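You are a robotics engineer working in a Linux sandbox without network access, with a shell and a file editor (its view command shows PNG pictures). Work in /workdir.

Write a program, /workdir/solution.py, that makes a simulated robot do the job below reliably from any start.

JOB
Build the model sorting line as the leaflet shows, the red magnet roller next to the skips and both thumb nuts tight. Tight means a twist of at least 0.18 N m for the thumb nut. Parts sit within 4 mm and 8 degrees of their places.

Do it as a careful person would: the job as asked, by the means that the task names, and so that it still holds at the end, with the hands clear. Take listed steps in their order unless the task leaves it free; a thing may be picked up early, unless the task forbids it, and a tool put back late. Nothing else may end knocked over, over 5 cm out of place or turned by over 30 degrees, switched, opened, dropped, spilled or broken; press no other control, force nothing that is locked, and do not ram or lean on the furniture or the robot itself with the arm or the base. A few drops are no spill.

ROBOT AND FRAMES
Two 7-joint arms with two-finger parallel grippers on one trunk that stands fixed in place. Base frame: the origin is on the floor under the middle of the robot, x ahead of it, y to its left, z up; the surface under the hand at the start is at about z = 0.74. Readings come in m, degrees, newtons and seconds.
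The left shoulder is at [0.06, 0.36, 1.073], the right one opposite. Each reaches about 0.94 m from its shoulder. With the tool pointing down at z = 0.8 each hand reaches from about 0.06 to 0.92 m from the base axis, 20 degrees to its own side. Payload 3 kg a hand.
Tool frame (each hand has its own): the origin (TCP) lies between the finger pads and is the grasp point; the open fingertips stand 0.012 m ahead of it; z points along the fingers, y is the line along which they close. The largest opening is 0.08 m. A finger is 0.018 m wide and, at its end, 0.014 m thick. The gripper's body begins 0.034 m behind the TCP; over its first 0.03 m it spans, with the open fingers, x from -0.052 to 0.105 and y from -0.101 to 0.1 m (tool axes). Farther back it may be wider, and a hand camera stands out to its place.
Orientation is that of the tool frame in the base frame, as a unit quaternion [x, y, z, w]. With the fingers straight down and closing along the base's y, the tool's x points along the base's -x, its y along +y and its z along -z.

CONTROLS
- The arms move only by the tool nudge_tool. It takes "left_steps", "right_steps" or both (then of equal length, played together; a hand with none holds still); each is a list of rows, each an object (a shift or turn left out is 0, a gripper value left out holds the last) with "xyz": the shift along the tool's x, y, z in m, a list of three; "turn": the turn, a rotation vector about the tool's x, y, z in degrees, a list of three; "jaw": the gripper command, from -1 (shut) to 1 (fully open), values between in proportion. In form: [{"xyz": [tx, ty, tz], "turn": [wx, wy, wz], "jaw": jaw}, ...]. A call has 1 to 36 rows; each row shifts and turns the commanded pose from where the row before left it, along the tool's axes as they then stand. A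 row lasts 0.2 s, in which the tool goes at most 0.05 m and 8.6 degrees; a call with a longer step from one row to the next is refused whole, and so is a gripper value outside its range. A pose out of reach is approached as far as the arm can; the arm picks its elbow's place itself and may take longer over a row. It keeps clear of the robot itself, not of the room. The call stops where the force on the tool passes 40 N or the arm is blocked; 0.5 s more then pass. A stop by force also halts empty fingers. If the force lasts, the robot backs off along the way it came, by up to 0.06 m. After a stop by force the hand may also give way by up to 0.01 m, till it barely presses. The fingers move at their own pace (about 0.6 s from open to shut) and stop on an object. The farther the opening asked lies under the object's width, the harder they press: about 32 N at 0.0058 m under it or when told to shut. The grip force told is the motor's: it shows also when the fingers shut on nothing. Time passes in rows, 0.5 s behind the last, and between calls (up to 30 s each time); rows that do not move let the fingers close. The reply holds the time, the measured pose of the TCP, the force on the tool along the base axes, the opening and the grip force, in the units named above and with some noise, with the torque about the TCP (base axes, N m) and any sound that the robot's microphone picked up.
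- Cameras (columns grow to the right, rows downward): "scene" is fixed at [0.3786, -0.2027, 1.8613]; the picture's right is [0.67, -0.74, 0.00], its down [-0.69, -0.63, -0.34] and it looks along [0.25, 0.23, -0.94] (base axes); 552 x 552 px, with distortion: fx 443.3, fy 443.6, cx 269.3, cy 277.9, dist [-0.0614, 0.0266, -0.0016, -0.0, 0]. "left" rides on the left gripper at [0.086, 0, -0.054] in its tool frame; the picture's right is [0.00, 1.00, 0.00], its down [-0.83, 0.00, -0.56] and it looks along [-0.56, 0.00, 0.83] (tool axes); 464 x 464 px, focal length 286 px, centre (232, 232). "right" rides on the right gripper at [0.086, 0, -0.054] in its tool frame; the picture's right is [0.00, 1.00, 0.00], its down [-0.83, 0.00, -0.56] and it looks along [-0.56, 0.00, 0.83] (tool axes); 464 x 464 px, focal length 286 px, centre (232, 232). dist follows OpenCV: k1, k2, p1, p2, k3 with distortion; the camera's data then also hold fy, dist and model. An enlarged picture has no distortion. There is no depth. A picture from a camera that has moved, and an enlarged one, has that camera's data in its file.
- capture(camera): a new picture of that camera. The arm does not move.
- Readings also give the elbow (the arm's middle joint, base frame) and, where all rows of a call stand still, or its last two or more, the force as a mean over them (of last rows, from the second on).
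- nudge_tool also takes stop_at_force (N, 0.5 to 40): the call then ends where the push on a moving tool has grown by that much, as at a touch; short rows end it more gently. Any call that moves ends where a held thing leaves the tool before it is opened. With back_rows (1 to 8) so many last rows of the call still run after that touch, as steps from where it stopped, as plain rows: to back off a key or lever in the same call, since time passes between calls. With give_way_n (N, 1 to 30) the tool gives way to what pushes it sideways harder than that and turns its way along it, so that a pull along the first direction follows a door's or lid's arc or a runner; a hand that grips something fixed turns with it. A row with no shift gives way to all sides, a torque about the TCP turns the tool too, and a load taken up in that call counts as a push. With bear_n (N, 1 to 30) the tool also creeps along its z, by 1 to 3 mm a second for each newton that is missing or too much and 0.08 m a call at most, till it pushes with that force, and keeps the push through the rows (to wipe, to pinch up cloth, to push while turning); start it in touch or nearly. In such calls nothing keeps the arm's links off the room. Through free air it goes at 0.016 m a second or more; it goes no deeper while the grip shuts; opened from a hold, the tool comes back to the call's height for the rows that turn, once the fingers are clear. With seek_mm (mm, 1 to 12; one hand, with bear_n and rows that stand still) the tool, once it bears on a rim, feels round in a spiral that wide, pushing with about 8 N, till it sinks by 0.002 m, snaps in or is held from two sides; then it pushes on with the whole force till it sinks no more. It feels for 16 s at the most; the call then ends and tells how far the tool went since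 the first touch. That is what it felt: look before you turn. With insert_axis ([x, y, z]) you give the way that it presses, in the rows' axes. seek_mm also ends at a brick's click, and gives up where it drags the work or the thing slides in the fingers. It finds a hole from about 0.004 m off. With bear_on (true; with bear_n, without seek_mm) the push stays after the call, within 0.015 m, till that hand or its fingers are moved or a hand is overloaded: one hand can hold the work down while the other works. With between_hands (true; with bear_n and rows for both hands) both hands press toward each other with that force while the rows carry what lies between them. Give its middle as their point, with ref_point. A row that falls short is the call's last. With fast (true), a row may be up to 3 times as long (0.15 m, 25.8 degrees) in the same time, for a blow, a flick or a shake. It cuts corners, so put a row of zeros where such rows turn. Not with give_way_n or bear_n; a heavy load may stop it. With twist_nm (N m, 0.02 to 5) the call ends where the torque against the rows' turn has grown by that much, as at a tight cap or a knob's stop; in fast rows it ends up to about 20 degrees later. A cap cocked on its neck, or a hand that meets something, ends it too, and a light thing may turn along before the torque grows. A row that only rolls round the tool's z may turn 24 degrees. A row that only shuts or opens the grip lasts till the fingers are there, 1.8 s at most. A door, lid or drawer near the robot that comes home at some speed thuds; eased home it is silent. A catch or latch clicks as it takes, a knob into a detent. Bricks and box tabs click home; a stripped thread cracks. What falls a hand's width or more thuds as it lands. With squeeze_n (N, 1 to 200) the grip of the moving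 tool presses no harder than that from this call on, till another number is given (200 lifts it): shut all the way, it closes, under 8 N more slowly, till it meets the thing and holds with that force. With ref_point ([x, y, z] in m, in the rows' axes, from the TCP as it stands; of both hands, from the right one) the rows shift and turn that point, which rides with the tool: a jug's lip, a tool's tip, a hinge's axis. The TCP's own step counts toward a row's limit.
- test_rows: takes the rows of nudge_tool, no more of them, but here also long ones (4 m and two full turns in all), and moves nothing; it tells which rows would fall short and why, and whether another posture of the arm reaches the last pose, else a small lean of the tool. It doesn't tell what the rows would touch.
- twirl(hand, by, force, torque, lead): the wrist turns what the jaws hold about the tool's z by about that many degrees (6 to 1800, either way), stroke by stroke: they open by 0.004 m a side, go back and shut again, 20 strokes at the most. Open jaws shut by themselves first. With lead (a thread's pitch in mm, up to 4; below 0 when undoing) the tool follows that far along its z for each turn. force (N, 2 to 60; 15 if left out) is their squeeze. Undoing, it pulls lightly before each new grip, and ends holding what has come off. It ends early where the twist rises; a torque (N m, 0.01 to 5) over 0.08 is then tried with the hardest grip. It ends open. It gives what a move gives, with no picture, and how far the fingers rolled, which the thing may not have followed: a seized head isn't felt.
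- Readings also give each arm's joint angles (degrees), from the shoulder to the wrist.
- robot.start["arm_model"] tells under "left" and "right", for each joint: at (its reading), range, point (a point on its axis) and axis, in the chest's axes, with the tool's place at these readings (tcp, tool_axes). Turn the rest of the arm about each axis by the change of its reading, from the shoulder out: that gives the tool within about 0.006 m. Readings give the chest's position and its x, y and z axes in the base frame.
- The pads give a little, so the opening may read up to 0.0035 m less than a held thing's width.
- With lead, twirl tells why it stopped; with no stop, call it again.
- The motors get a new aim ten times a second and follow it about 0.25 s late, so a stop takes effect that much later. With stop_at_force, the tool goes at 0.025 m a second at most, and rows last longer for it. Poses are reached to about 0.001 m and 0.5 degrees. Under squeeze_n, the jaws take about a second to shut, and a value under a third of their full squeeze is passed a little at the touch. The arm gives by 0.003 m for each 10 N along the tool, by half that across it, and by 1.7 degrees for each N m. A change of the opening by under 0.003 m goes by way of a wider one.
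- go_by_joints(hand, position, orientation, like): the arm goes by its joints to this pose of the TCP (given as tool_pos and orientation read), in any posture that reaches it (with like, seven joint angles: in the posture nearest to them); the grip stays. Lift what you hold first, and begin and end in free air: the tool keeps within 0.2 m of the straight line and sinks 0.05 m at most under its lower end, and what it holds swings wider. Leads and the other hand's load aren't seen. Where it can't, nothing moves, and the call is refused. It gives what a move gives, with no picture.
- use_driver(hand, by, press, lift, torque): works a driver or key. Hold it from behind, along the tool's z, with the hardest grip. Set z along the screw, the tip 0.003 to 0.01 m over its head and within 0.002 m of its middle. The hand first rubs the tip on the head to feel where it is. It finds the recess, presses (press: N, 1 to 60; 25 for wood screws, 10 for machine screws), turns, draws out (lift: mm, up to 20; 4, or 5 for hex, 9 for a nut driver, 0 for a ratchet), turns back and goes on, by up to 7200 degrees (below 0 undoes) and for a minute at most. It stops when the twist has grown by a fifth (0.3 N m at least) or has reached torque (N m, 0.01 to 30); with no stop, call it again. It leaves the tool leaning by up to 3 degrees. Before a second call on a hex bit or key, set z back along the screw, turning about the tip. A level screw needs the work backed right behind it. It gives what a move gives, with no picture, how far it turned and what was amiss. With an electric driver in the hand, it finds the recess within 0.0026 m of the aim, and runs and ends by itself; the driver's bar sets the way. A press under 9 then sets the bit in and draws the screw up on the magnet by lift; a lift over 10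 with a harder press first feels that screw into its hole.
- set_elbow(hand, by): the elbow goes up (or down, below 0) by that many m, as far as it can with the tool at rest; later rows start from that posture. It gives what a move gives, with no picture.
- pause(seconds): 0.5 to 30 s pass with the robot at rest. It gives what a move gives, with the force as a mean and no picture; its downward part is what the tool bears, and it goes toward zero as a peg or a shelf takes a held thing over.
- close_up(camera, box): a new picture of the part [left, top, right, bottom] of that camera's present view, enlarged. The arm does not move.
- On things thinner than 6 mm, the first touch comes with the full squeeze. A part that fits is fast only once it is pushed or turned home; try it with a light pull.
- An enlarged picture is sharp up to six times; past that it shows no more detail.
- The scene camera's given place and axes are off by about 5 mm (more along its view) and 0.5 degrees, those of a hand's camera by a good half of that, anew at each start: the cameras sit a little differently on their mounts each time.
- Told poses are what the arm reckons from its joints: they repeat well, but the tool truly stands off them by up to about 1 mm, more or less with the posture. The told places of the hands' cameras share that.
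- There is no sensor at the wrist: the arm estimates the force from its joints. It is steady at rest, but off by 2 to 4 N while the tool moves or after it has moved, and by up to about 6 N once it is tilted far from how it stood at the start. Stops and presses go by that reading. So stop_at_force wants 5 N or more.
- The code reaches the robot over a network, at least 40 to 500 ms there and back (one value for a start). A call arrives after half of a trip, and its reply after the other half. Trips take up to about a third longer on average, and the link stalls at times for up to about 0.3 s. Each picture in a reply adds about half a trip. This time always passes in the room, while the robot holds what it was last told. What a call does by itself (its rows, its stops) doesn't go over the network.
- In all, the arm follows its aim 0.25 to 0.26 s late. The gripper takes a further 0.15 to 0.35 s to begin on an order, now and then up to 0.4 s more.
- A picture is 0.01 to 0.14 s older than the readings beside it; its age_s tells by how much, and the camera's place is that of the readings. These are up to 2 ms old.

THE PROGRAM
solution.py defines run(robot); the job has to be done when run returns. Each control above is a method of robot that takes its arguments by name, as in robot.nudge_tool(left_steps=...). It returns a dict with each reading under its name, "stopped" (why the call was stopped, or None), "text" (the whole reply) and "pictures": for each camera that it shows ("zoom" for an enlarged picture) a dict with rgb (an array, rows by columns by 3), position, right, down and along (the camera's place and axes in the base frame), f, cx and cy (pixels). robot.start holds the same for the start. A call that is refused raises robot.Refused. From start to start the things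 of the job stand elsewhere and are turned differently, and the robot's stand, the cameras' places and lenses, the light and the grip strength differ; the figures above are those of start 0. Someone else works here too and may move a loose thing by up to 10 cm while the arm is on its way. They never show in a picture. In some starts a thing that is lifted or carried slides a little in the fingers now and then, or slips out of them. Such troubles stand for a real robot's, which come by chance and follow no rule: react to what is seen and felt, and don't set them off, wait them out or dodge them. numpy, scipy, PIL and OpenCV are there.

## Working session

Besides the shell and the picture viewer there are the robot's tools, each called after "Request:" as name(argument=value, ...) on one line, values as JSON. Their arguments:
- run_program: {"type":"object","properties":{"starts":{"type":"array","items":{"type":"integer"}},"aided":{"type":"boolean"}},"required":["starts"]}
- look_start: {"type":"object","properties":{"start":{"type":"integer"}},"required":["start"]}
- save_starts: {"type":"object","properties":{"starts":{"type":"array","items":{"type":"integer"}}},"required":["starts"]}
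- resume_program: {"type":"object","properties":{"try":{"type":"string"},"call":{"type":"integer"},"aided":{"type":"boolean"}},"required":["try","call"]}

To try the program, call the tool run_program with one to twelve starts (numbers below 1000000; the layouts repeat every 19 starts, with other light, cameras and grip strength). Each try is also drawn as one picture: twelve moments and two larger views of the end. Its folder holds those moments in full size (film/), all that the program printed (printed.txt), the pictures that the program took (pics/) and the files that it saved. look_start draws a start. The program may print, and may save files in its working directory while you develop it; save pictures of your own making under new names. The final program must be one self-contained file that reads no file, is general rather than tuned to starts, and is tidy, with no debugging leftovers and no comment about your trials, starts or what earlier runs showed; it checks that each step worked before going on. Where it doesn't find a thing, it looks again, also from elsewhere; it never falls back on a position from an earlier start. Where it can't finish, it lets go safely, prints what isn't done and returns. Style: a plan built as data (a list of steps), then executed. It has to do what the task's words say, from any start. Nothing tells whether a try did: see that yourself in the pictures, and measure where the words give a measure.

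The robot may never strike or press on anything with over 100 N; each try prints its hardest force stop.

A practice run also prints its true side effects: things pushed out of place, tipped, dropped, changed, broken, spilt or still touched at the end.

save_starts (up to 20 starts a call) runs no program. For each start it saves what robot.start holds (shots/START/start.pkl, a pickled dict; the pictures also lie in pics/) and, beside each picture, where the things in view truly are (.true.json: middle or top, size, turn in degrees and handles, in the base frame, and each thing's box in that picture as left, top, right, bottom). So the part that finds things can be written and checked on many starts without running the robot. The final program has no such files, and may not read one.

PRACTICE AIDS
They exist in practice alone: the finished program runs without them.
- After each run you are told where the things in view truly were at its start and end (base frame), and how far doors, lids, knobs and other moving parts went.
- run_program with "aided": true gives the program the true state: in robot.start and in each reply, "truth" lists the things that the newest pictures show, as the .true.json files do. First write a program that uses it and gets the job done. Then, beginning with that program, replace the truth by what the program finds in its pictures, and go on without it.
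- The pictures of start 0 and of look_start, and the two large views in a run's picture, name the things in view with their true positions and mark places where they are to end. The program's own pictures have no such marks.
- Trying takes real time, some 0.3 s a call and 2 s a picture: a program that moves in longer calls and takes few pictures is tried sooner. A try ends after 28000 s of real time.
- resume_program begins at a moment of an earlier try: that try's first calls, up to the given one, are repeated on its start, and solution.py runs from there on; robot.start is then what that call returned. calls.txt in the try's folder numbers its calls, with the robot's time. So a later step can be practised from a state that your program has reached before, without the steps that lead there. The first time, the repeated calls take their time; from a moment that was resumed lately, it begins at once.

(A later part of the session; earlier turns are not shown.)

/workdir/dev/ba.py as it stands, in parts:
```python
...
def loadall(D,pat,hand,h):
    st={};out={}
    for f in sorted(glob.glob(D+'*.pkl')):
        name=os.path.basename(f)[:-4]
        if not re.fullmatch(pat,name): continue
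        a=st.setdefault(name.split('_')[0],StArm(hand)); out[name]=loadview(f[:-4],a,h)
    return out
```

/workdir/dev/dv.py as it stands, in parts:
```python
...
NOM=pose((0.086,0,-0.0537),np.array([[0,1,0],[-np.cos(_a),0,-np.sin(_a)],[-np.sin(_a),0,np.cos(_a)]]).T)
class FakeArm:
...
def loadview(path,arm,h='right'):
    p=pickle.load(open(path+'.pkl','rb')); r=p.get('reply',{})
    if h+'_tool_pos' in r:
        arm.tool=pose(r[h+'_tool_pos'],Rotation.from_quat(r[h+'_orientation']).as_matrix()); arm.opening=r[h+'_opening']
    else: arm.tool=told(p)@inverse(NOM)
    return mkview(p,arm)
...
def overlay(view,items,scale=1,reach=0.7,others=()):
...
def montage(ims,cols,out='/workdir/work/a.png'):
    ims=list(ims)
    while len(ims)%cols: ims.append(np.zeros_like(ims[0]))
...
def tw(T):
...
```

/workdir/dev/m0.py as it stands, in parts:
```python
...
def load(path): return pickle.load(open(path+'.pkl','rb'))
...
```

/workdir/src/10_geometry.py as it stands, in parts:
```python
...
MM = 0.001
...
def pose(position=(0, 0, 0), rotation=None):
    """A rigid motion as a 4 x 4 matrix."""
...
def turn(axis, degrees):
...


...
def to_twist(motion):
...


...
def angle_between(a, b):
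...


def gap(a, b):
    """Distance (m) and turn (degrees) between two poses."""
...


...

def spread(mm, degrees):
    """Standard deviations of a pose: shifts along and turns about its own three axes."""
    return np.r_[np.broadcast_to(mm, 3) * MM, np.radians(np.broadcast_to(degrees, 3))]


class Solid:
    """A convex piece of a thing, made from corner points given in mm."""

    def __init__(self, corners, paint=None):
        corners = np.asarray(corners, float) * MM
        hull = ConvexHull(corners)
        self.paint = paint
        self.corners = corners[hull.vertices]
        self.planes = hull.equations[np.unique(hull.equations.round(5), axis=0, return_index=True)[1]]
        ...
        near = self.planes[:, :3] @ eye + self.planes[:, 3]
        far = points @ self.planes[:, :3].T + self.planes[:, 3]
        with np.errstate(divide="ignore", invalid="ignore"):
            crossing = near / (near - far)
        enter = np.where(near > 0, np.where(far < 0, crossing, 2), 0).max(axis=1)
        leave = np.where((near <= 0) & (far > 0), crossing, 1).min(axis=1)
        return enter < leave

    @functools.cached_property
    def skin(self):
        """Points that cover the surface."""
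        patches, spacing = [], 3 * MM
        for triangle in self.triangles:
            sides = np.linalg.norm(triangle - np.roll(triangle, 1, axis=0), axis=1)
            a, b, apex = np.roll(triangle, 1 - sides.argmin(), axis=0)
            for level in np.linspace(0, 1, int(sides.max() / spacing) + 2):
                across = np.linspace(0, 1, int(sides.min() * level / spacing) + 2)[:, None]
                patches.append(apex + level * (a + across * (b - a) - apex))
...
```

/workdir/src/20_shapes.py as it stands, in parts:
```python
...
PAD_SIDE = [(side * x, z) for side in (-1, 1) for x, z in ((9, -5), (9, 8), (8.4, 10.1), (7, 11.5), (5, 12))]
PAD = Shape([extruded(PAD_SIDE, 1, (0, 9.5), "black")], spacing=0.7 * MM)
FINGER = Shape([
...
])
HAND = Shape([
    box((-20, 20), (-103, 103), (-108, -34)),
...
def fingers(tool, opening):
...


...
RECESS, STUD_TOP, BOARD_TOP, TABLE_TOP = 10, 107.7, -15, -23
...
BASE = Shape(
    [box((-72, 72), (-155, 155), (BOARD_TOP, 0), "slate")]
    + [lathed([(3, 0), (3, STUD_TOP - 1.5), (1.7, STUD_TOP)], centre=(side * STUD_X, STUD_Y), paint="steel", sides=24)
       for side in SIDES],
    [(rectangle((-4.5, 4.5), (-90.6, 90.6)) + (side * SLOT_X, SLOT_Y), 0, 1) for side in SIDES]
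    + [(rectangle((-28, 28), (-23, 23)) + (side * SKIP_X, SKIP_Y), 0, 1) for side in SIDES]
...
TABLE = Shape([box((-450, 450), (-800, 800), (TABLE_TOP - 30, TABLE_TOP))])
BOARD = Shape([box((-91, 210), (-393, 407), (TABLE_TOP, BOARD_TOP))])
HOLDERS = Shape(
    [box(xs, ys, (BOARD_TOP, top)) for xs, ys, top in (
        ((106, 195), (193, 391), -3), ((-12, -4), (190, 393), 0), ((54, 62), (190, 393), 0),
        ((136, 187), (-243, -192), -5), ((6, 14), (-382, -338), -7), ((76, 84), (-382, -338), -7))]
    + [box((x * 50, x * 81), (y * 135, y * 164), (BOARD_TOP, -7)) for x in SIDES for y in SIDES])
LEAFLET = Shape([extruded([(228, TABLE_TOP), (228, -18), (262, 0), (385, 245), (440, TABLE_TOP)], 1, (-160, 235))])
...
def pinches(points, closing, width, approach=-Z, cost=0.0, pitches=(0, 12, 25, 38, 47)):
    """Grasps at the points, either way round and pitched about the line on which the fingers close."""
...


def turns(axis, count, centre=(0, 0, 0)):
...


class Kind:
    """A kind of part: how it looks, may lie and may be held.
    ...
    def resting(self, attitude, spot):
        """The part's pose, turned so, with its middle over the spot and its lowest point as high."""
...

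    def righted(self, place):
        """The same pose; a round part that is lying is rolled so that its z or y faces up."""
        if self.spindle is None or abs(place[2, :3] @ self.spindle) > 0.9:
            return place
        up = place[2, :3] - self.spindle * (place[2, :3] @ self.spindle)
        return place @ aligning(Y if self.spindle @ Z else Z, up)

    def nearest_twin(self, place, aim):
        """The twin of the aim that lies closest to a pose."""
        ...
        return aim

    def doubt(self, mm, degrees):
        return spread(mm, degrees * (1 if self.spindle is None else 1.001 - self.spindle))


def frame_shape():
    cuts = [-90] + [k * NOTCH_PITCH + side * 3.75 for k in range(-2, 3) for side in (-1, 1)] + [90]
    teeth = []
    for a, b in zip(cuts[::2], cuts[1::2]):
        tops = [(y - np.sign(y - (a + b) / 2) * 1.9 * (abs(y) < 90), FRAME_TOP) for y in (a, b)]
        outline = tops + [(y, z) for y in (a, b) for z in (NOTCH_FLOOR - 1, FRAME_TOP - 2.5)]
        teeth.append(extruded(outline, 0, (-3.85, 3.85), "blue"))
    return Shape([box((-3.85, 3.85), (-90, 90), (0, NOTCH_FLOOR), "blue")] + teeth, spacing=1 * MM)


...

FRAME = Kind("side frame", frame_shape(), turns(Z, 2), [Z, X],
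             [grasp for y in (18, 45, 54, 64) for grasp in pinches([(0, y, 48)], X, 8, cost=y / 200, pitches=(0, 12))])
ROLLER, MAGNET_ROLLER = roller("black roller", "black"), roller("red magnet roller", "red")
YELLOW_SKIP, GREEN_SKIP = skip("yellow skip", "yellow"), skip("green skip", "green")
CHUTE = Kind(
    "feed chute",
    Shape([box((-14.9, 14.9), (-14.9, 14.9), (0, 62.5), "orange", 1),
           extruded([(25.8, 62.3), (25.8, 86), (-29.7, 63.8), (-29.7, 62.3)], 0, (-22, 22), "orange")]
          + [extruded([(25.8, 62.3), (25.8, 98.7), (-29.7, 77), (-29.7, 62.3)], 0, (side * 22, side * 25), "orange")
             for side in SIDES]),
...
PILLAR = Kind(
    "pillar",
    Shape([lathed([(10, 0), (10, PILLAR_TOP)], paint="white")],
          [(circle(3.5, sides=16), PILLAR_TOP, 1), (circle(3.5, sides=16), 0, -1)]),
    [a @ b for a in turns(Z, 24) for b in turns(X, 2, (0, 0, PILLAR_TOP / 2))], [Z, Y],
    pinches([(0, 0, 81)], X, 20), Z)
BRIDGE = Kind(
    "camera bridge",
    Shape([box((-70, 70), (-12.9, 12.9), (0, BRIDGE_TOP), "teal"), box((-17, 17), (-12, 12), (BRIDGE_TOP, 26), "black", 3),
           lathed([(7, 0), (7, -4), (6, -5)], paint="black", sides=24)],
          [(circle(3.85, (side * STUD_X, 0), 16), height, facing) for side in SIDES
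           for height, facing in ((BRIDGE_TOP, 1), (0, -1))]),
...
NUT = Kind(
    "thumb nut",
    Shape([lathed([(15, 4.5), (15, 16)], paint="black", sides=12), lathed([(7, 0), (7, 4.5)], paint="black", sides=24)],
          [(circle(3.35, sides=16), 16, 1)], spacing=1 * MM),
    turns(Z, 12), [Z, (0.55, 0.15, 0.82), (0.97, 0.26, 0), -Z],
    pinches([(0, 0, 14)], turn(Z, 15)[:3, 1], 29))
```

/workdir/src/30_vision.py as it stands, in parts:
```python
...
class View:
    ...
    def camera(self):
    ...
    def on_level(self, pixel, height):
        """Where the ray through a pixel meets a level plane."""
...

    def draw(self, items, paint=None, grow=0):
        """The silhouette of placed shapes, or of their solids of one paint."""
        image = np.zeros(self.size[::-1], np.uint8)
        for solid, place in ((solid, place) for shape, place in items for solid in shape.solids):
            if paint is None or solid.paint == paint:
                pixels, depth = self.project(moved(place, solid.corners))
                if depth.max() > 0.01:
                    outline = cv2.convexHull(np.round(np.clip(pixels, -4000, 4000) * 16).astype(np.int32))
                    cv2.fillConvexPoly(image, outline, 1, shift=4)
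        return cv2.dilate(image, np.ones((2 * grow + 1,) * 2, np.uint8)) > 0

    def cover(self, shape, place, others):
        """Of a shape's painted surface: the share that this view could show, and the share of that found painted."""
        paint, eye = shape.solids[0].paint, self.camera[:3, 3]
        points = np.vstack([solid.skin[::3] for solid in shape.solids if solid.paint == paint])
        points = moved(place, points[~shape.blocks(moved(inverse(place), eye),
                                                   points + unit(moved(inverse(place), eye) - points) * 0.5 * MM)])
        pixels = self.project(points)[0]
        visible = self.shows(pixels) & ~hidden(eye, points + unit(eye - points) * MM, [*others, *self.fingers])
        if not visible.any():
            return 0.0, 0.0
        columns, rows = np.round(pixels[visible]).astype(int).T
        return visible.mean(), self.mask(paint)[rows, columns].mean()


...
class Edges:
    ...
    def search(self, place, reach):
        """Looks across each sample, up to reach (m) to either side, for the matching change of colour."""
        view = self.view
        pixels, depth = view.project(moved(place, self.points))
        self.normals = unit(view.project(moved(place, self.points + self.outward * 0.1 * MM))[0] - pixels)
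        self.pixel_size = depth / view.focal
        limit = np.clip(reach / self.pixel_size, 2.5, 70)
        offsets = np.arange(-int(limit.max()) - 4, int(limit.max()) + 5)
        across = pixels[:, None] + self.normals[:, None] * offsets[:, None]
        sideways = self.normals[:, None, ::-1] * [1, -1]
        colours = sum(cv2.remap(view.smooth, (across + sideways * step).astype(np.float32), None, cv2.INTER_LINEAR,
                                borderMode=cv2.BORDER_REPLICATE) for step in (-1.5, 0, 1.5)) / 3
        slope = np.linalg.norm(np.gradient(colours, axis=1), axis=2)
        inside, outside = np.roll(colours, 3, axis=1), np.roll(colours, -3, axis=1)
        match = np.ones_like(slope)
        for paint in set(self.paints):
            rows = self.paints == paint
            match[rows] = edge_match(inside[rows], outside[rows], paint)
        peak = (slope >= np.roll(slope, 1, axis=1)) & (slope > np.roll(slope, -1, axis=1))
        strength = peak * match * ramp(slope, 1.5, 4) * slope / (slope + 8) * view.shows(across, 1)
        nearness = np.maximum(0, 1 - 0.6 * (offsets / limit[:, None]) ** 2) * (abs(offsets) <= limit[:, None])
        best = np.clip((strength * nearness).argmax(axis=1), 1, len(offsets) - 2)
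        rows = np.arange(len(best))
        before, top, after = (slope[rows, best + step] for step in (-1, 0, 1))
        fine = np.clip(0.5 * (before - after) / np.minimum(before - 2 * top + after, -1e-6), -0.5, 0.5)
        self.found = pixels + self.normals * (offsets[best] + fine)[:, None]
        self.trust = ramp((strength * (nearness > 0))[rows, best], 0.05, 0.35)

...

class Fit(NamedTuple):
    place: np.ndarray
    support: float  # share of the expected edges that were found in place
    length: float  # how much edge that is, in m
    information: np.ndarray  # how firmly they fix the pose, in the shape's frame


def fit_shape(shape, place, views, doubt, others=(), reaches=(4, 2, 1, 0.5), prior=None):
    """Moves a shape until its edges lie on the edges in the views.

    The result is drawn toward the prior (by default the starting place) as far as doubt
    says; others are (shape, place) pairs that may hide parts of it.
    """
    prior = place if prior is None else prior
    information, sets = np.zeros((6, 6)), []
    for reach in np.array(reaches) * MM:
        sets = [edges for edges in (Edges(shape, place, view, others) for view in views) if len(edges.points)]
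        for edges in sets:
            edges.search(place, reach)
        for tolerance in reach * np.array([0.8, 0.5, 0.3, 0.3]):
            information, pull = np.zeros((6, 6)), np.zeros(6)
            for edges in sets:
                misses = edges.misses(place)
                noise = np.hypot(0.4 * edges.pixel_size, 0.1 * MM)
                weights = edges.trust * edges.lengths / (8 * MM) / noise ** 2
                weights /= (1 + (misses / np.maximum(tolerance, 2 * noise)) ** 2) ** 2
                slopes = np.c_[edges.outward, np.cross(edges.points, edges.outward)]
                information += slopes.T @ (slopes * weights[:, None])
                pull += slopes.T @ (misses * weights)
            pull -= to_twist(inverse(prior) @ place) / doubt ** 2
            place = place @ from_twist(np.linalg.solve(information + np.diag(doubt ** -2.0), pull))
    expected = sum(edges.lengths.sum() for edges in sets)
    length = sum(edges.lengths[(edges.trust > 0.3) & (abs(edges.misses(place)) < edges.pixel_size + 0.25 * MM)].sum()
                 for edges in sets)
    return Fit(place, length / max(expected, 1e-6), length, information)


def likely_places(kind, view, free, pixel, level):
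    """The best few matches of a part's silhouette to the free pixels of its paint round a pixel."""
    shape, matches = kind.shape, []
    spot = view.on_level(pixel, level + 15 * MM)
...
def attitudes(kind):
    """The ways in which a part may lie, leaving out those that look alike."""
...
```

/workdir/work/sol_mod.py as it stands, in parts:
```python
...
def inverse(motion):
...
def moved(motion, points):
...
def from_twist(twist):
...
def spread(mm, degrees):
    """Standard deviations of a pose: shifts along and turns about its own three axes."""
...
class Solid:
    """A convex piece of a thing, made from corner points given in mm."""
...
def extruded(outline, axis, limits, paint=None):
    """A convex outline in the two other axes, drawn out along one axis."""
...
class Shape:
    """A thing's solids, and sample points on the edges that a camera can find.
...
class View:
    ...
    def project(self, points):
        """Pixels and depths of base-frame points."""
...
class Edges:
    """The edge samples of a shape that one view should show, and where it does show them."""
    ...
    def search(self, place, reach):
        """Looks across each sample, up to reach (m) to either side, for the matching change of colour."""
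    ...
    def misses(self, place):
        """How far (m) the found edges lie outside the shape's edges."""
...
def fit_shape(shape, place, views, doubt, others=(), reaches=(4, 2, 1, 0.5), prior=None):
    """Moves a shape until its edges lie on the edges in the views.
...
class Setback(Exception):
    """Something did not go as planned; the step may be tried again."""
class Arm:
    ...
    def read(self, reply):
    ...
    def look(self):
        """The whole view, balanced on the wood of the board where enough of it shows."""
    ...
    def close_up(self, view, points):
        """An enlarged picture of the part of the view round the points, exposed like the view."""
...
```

View /workdir/work/a.png

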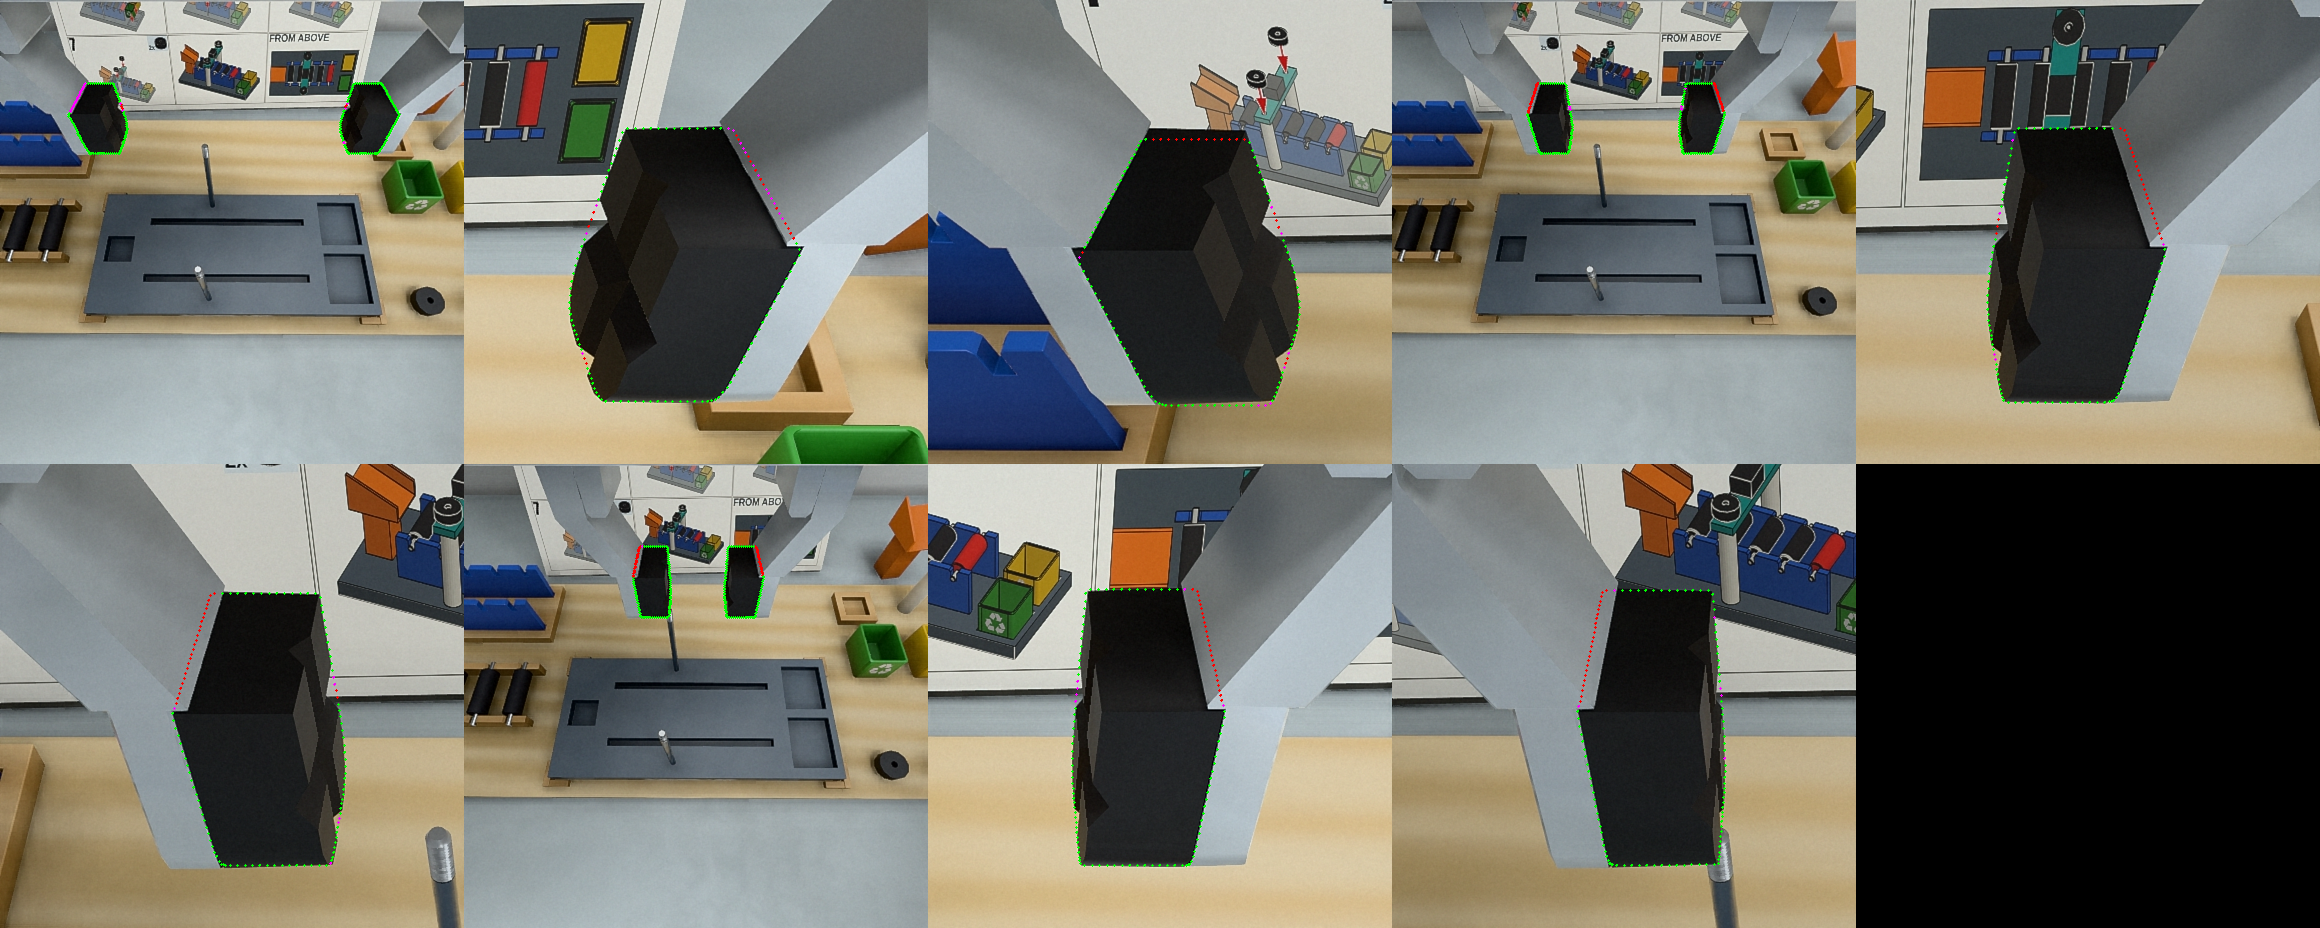

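```bash
cd /workdir; python3 - <<'E'
s=open('src/20_shapes.py').read()
a=s.index('PAD = Shape');b=s.index('HAND = Shape')
s=s[:a]+'''OPEN_PADS = Shape([extruded(PAD_SIDE, 1, (side * 40, side * 49.5), "black") for side in (-1, 1)], spacing=0.7 * MM)
SHANK = Solid([(x, y, z) for half, ys, z in ((9.5, (8, 14), -4), (10.5, (13, 25.5), -25), (10.5, (13, 25.5), -35))
               for x in (-half, half) for y in ys])
FINGER = Shape([extruded(PAD_SIDE, 1, (0, 14)), SHANK])
'''+s[b:]
open('src/20_shapes.py','w').write(s)
E
cd dev; cat > t_calib.py <<'E'
from ba import *
D='/workdir/runs/006_start5/'
h=FakeArm();h.mount=NOM@from_twist(np.r_[.4e-3,1.16e-3,-1.58e-3,np.radians([-.01,-.03,.09])]);V=loadall(D,r'f0\S*',h,'left')
def prep(v,g):
    v.smooth=(255*cv2.GaussianBlur((v.rgb.astype(np.float32)/255)**g,(0,0),.8)**(1/g))
    v.fingers=[(Shape([SHANK]),p) for _,p in fingers(v.tool,v.opening)]
for vs in (['f0'],['f0_-1','f0_1']):
    vs=[V[n] for n in vs]
    for v in vs: prep(v,1)
    f=fit_shape(OPEN_PADS,vs[0].tool,vs,spread(3,.5),reaches=(3,2,1,.5,.5)); print(f.support,tw(inverse(vs[0].tool)@f.place))
    e=Edges(OPEN_PADS,f.place,vs[0]);e.search(f.place,.5*MM);print('bias px',np.median((e.misses(f.place)/e.pixel_size)[e.trust>.5]))
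# profile across the tip edge in wide and zoomed pictures
for n in ('f0','f0_1'):
    v=V[n];u=v.project(moved(f.place,np.array([0.008,0.045,0.0105])))[0];print(n,u,v.rgb[int(u[1])-6:int(u[1])+7,int(u[0])-2:int(u[0])+3,1].mean(1).round())
    u=v.project(moved(f.place,np.array([0.009,0.0495,0.003])))[0];print(n,u,v.rgb[int(u[1]),int(u[0])-6:int(u[0])+7,1])
for D,n in (('/workdir/runs/006_start12/','c0'),('/workdir/runs/004_start1/','r_top')):
    v=loadview(D+n,FakeArm());u=v.project(moved(v.tool,np.array([0.008,0.045,0.0105])))[0];print(n,u,v.rgb[int(u[1])-9:int(u[1])+10,int(u[0])-2:int(u[0])+3,1].mean(1).round())
E
python3 t_calib.py
```

```text
0.9175754951383935 [ 0.03 -0.39  0.19  0.02  0.08  0.04]
bias px -0.27813272178174037
0.8998550781503333 [ 0.1  -0.42  0.19 -0.02 -0.03  0.01]
bias px -0.34675070643425043
f0 [359.977 309.763] [126. 126. 124. 125. 129. 129. 136.  49.  23.  25.  26.  27.  29.]
f0 [383.461 326.068] [ 24  25  22  21  20  17  66 169 163 160 162 159 160]
f0_1 [183.511  61.839] [121. 122. 122. 119. 126. 121.  59.  48.  48.  43.  41.  39.  37.]
f0_1 [273.574 124.37 ] [ 27  26  27  29  24  40 136 199 186 163 160 160 159]
c0 [364.294 315.286] [108.  61.  18.  14.  16.  14.  14.  15.  15.  15.  15.  15.  16.  15.  15.  15.  16.  17.  17.]
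r_top [364.284 315.282] [78. 42. 45. 46. 46. 46. 46. 47. 46. 48. 49. 50. 50. 50. 49. 50. 50. 50. 49.]
```

```bash
cd /workdir; python3 - <<'E'
s=open('src/10_geometry.py').read()
a=s.index('def spread');b=s.index('class Solid')
s=s[:a]+'''def firmness(mm, degrees, frame=np.eye(4)):
    """The inverse covariance of a pose that may be off so far along and about the axes of a frame on it."""
    back = inverse(frame)
    carry = np.kron(np.eye(2), back[:3, :3])
    carry[:3, 3:] = np.cross(back[:3, 3], back[:3, :3].T).T
    carry /= np.r_[np.broadcast_to(mm, 3) * MM, np.radians(np.broadcast_to(degrees, 3))][:, None]
    return carry.T @ carry


'''+s[b:]
open('src/10_geometry.py','w').write(s)

s=open('src/20_shapes.py').read()
a=s.index('\n    def doubt(');b=s.index('\n\ndef frame_shape')
s=s[:a]+s[b:]
s=s.replace("pinches([(0, 0, 14)], turn(Z, 15)[:3, 1], 29))","pinches([(0, 0, 16.5)], turn(Z, 15)[:3, 1], 29) + pinches([(0, 0, 20)], turn(Z, 15)[:3, 1], 29, cost=0.4))")
s=s.replace('''FRAME = Kind(''','''BASE_PLATE = Kind("base", BASE, turns(Z, 1), [Z], [])
FRAME = Kind(''')
open('src/20_shapes.py','w').write(s)

s=open('src/30_vision.py').read()
a=s.index('    def draw(');b=s.index('    def cover(')
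s=s[:a]+'''    def draw(self, items, paint=None, grow=0):
        """The silhouette of placed shapes, or what shows of one of their paints."""
        image = np.zeros(self.size[::-1], np.uint8)
        pieces = [(*self.project(moved(place, solid.corners)), solid.paint) for shape, place in items
                  for solid in shape.solids]
        for pixels, depth, own in sorted(pieces, key=lambda piece: -piece[1].mean()):
            if depth.max() > 0.01:
                outline = cv2.convexHull(np.round(np.clip(pixels, -4000, 4000) * 16).astype(np.int32))
                cv2.fillConvexPoly(image, outline, int(paint in (None, own)), shift=4)
        return cv2.dilate(image, np.ones((2 * grow + 1,) * 2, np.uint8)) > 0

'''+s[b:]
s=s.replace('''        self.found = pixels +''','''        light, dark = outside[rows, best].sum(axis=1) + 1, inside[rows, best].sum(axis=1) + 1
        fine += 0.35 * (light - dark) / (light + dark)  # a bright side bleeds into a dark one
        self.found = pixels +''')
a=s.index('class Fit(');b=s.index('@functools.cache\ndef attitudes')
s=s[:a]+'''class Fit(NamedTuple):
    place: np.ndarray
    support: float  # the share of the expected edges that were found in place


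def fit_shape(shape, place, views, firm, others=(), reaches=(4, 2, 1, 0.5), prior=None):
    """Moves a shape until its edges lie on the edges in the views.

    The result is drawn toward the prior (by default the starting place) as firmly as given;
    others are (shape, place) pairs that may hide parts of it.
    """
    prior = place if prior is None else prior
    sets = []
    for reach in np.array(reaches) * MM:
        sets = [edges for edges in (Edges(shape, place, view, others) for view in views) if len(edges.points)]
        for edges in sets:
            edges.search(place, reach)
        for tolerance in reach * np.array([0.8, 0.5, 0.3, 0.3]):
            stiffness, pull = firm.copy(), -firm @ to_twist(inverse(prior) @ place)
            for edges in sets:
                misses = edges.misses(place)
                noise = np.hypot(0.4 * edges.pixel_size, 0.1 * MM)
                weights = edges.trust * edges.lengths / (8 * MM) / noise ** 2
                weights /= (1 + (misses / np.maximum(tolerance, 2 * noise)) ** 2) ** 2
                slopes = np.c_[edges.outward, np.cross(edges.points, edges.outward)]
                stiffness += slopes.T @ (slopes * weights[:, None])
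                pull += slopes.T @ (misses * weights)
            place = place @ from_twist(np.linalg.solve(stiffness, pull))
    expected = sum(edges.lengths.sum() for edges in sets)
    found = sum(edges.lengths[(edges.trust > 0.3) & (abs(edges.misses(place)) < edges.pixel_size + 0.25 * MM)].sum()
                for edges in sets)
    return Fit(place, found / max(expected, 20 * MM))


def likely_places(kind, view, votes, pixel, level):
    """The best few matches of a part's silhouette to the votes for its paint round a pixel."""
    shape, matches = kind.shape, []
    spot = np.r_[view.on_level(pixel, level + 15 * MM)[:2], level]
    margin = int(np.clip(shape.radius * view.focal / view.project(spot)[1], 12, 100))
    votes = cv2.copyMakeBorder(np.float32(votes), *[margin] * 4, cv2.BORDER_CONSTANT, value=0.4)
    for attitude in attitudes(kind):
        place = kind.resting(attitude, spot)
        silhouette = np.float32(view.draw([(shape, place)], kind.paint))
        ring = cv2.dilate(silhouette, np.ones((7, 7), np.uint8)) - silhouette
        if silhouette.sum() < 30 or not ring.any():
            continue
        left, top, width, height = cv2.boundingRect(np.uint8(ring + silhouette))
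        template = (silhouette / silhouette.sum() - ring / ring.sum())[top:top + height, left:left + width]
        window = votes[top:top + height + 2 * margin, left:left + width + 2 * margin]
        _, score, _, corner = cv2.minMaxLoc(cv2.matchTemplate(window, template, cv2.TM_CCORR))
        middle = moved(place, shape.centre)
        found = view.on_level(view.project(middle)[0] + corner - margin, middle[2])
        matches.append((score, pose(found - middle) @ place))
    chosen = []
    for score, place in sorted(matches, key=lambda match: -match[0]):
        if score < 0.35 or len(chosen) == 5:
            break
        if all(gap(kind.nearest_twin(other, place), other)[1] > 25 for other in chosen):
            chosen.append(place)
    return chosen


'''+s[s.index('@functools.cache\ndef attitudes'):]
open('src/30_vision.py','w').write(s)
E
cat > src/50_bench.py <<'E'
# ---------------------------------------------------------------------------
# What stands on the table
# ---------------------------------------------------------------------------

KIT = {FRAME: 2, ROLLER: 4, MAGNET_ROLLER: 1, YELLOW_SKIP: 1, GREEN_SKIP: 1, CHUTE: 1, PILLAR: 2, BRIDGE: 1, NUT: 2}
WELL_SEEN = 0.6


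class Thing:
    """A loose part. A doubted one was missing at the last look, but is still kept clear of."""

    def __init__(self, kind, place):
        self.kind, self.place, self.doubted = kind, place, False

    @property
    def middle(self):
        return moved(self.place, self.kind.shape.centre)


class Bench:
    """The base's pose, the parts built into it and the loose ones, as last seen."""

    def __init__(self):
        self.base, self.built, self.loose = None, [], []

    def ground(self):
        return [(TABLE, self.base), (BOARD, self.base)]

    def standing(self, without=None):
        """All that stands on the table or the board, as placed shapes."""
        items = [(shape, self.base) for shape in (BASE, HOLDERS, LEAFLET) if shape is not without]
        items += [(kind.shape, self.base @ seat) for kind, seat in self.built]
        return items + [(thing.kind.shape, thing.place) for thing in self.loose if thing is not without]

    def in_sight(self, without=None):
        """Those of them that may hide a part from a camera."""
        doubted = [thing.place for thing in self.loose if thing.doubted]
        return [(shape, place) for shape, place in self.standing(without)
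                if shape is not LEAFLET and not any(place is other for other in doubted)]

    def at_hand(self, kind):
        return [thing for thing in self.loose if thing.kind is kind and not thing.doubted]

    def lacking(self, kind):
        return KIT[kind] - len(self.at_hand(kind)) - sum(other is kind for other, _ in self.built)

    def find_base(self, view, level):
        """The base's pose if the view shows it, else None."""
        fits = [fit_shape(BASE, place, [view], firmness(20, (1, 1, 10)), reaches=(16, 10, 6, 3, 2, 1))
                for pixel, area in blobs(view, view.mask("slate"), level) if area > 0.012
                for place in likely_places(BASE_PLATE, view, view.mask("slate"), pixel, level)]
        best = max(fits, key=lambda fit: fit.support, default=None)
        return best.place if best and best.support > 0.7 else None

    def refit_base(self, views, others=()):
        fit = fit_shape(BASE, self.base, views, firmness(2, 0.3), [*self.in_sight(BASE), *others], (3, 2, 1, 0.5))
        if fit.support < WELL_SEEN:
            raise Setback("the base is not seen where it was")
        self.base = fit.place

    def scan(self, arm):
        """Checks the known parts against a new picture, and looks in it for those that are lacking."""
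        view = arm.look()
        for thing in self.loose:
            share, fill = view.cover(thing.kind.shape, thing.place, self.in_sight(thing))
            thing.doubted |= share > 0.5 and fill < 0.55
        self.search(view)
        return view

    def search(self, view):
        for paint in dict.fromkeys(kind.paint for kind in KIT):
            tried = []
            while self.add_one(view, paint, tried):
                pass

    def add_one(self, view, paint, tried):
        """Tries to make out one more lacking part of a paint; says whether there may be more to try."""
        kinds = [kind for kind in KIT if kind.paint == paint and self.lacking(kind) > 0]
        if not kinds:
            return False
        level = moved(self.base, Z * BOARD_TOP * MM)[2]
        parts = [item for item in self.in_sight() if item[0] not in (BASE, HOLDERS)]
        known = view.draw(view.fingers, grow=3) | view.draw(parts, paint, grow=3)
        votes = np.where(known | (view.draw(parts) & ~view.mask(paint)), 0.4, view.mask(paint))
        for pixel, area in blobs(view, view.mask(paint) & ~known, level):
            x, y, _ = moved(inverse(self.base), view.on_level(pixel, level + 15 * MM))
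            largest = 5 * max(kind.shape.radius for kind in kinds) ** 2
            if (2e-4 < area < largest and -0.4 < x < 0.33 and abs(y) < 0.65
                    and all(np.linalg.norm(pixel - other) > 5 for other in tried)):
                tried.append(pixel)
                self.make_out(view, [(kind, place) for kind in kinds
                                     for place in likely_places(kind, view, votes, pixel, level)])
                return True
        return False

    def make_out(self, view, guesses):
        """Fits the guesses, first to the view and then to an enlargement, and keeps the best if it is good."""
        others, close = self.in_sight(), view
        for reaches, least in (((8, 5, 3, 2), 0.4), ((3, 2, 1, 0.5), WELL_SEEN)):
            fits = []
            for kind, place in guesses:
                fit = fit_shape(kind.shape, place, [close], firmness(15, 8, pose(kind.shape.centre)), others, reaches)
                share, fill = view.cover(kind.shape, fit.place, others)
                if fit.support > least and share > 0.45 and fill > 0.6 and self.could_lie(kind, fit.place):
                    fits.append((fit.support + fill / 2 - kind.off_rest(fit.place) / 100, kind, fit.place))
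            if not fits:
                return
            guesses = [(kind, place) for _, kind, place in sorted(fits, key=lambda fit: -fit[0])]
            kind, place = guesses[0]
            if close is view and least < WELL_SEEN:
                close = view.arm.close_up(view, moved(place, kind.shape.corners))
        found = Thing(kind, kind.righted(place))
        doubted = [thing for thing in self.loose if thing.kind is kind and thing.doubted]
        if len(doubted) >= self.lacking(kind):
            self.loose.remove(min(doubted, key=lambda thing: np.linalg.norm(thing.middle - found.middle)))
        self.loose.append(found)

    def could_lie(self, kind, place):
        lowest = moved(inverse(self.base) @ place, kind.shape.corners)[:, 2].min() / MM
        return TABLE_TOP - 9 < lowest < STUD_TOP + 5

    def examine(self, arm, thing):
        """Measures a loose part again from close by."""
        view, shape = self.scan(arm), thing.kind.shape
        if thing in self.loose and not thing.doubted:
            close = arm.close_up(view, moved(thing.place, shape.corners))
            fit = fit_shape(shape, thing.place, [close], firmness(3, 3, pose(shape.centre)), self.in_sight(thing))
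            if fit.support > WELL_SEEN:
                thing.place = thing.kind.righted(fit.place)
                return
            thing.doubted = True
            self.search(view)
        raise Setback(f"the {thing.kind.name} is not where it was")


def blobs(view, mask, level):
    """The patches of a mask, largest first: a pixel in each and its area (m2) at the level."""
    mask = cv2.morphologyEx(np.uint8(mask), cv2.MORPH_OPEN, np.ones((3, 3), np.uint8))
    _, _, stats, pixels = cv2.connectedComponentsWithStats(mask)
    found = [(pixel, count * (view.project(view.on_level(pixel, level))[1] / view.focal) ** 2)
             for pixel, count in zip(pixels[1:], stats[1:, cv2.CC_STAT_AREA])]
    return sorted(found, key=lambda blob: -blob[1])


E
python3 - <<'E'
s=open('/workdir/src/20_shapes.py').read()
s=s.replace('''    def righted(self''','''    def off_rest(self, place):
        """By how many degrees a pose is tilted from the nearest way of lying."""
        return min(angle_between(moved(twin, up) - twin[:3, 3], place[2, :3]) for up in self.rests for twin in self.twins)

    def righted(self''')
open('/workdir/src/20_shapes.py','w').write(s)
E
cat > dev/t_scan.py <<'E'
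# offline: scan the start pictures (no zoom) and compare with the truth
from ba import *
import time,sys
L=pickle.load(open('/workdir/work/layouts.pkl','rb'))
NAME={'side frame':FRAME,'roller':ROLLER,'magnet roller':MAGNET_ROLLER,'yellow skip':YELLOW_SKIP,'green skip':GREEN_SKIP,'feed chute':CHUTE,'pillar':PILLAR,'camera bridge':BRIDGE,'thumb nut':NUT}
class R:
    def __init__(s,st): s.start=st
    def capture(s,camera): return s.start
ims=[]
for n in map(int,sys.argv[1:]):
    s=pickle.load(open(f'/workdir/shots/{n}/start.pkl','rb')); b,T=L[n]
    for h in ('right','left'):
        a=Arm(R(s),h); a.close_up=lambda v,p:v
        B=Bench(); t=time.time(); v=a.look(); fb=B.find_base(v,.748)
        B.base=pose((*b,.763)) if fb is None else fb
        t1=time.time(); v=B.scan(a); v.rgb=s['pictures'][h]['rgb']
        out=f'{n} {h} base {None if fb is None else tw(inverse(pose((*b,.763)))@fb)} {t1-t:.1f}s {time.time()-t1:.1f}s'
        for th in B.loose:
            d,tt=min(((np.linalg.norm(th.middle-x['centre']),x) for x in T if NAME.get(x['name']) is th.kind),key=lambda x:x[0])
            out+=f" |{th.kind.name[-6:]} {d*1e3:.0f}/{angle_between(th.place[:3,2],Z):.0f}"
        print(out)
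        ims.append(overlay(v,[(th.kind.shape,th.place) for th in B.loose]+([(BASE,fb)] if fb is not None else [])))
montage(ims,4)
E
cd dev; python3 t_scan.py 0 1 5 10 12 13
```

```text
0 right base [ 1.88 -0.84 -2.58 -0.23  0.5   0.09] 1.1s 9.4s |mb nut 366/174 |mb nut 114/90 |w skip 17/179 |n skip 9/92 | chute 6/1 |pillar 481/92
0 left base None 0.2s 8.8s | frame 3/1 |roller 7/4 |roller 12/5 |roller 9/5 |mb nut 603/94 |mb nut 355/89 |roller 12/2 |pillar 341/89
1 right base [ 0.51 -2.27 -4.41 -0.29  0.34 -0.25] 0.9s 9.9s | frame 11/0 |mb nut 380/169 |mb nut 137/78 |roller 167/3 | chute 3/0 |pillar 14/3 |pillar 327/90
1 left base [1.26 2.27 4.09 0.09 0.53 0.08] 0.8s 5.4s | frame 6/3 |mb nut 487/82 |mb nut 566/80 |pillar 454/88
5 right base [-2.35 -2.62 -1.21 -0.41  0.17  0.21] 0.7s 9.7s |mb nut 137/95 |mb nut 5/120 |w skip 10/176 | chute 11/1 |pillar 4/9 |pillar 6/1
5 left base None 0.2s 6.4s | frame 2/0 | frame 4/5 |roller 13/8 |roller 13/3 |roller 6/2 |mb nut 586/101 |roller 5/7 |pillar 350/94
10 right base [ 0.91  0.25 -2.5   0.1  -0.29 -0.12] 0.6s 8.4s | frame 9/2 |mb nut 361/92 |mb nut 484/29 |roller 187/7 |w skip 7/90 |n skip 12/179 | chute 3/76 |pillar 4/1 |bridge 8/170
10 left base None 0.2s 6.8s | frame 3/2 |pillar 328/89
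12 right base None 0.2s 3.6s |mb nut 222/21 |w skip 14/88 |pillar 5/3
12 left base None 0.2s 6.1s | frame 2/0 | frame 2/1 |mb nut 435/91 |mb nut 475/113 |roller 19/2 |pillar 308/92
13 right base [ 1.44  1.76 -0.81 -0.1   0.16  0.03] 0.8s 7.1s |roller 350/3 |mb nut 120/83 |mb nut 2/35 |w skip 10/178 |n skip 7/90 | chute 3/0 |pillar 444/93 |pillar 304/89
13 left base None 0.1s 5.6s | frame 3/2 | frame 2/1 |roller 3/2 |roller 10/5 |roller 13/6 |roller 7/4 |roller 3/4 |pillar 390/89
```

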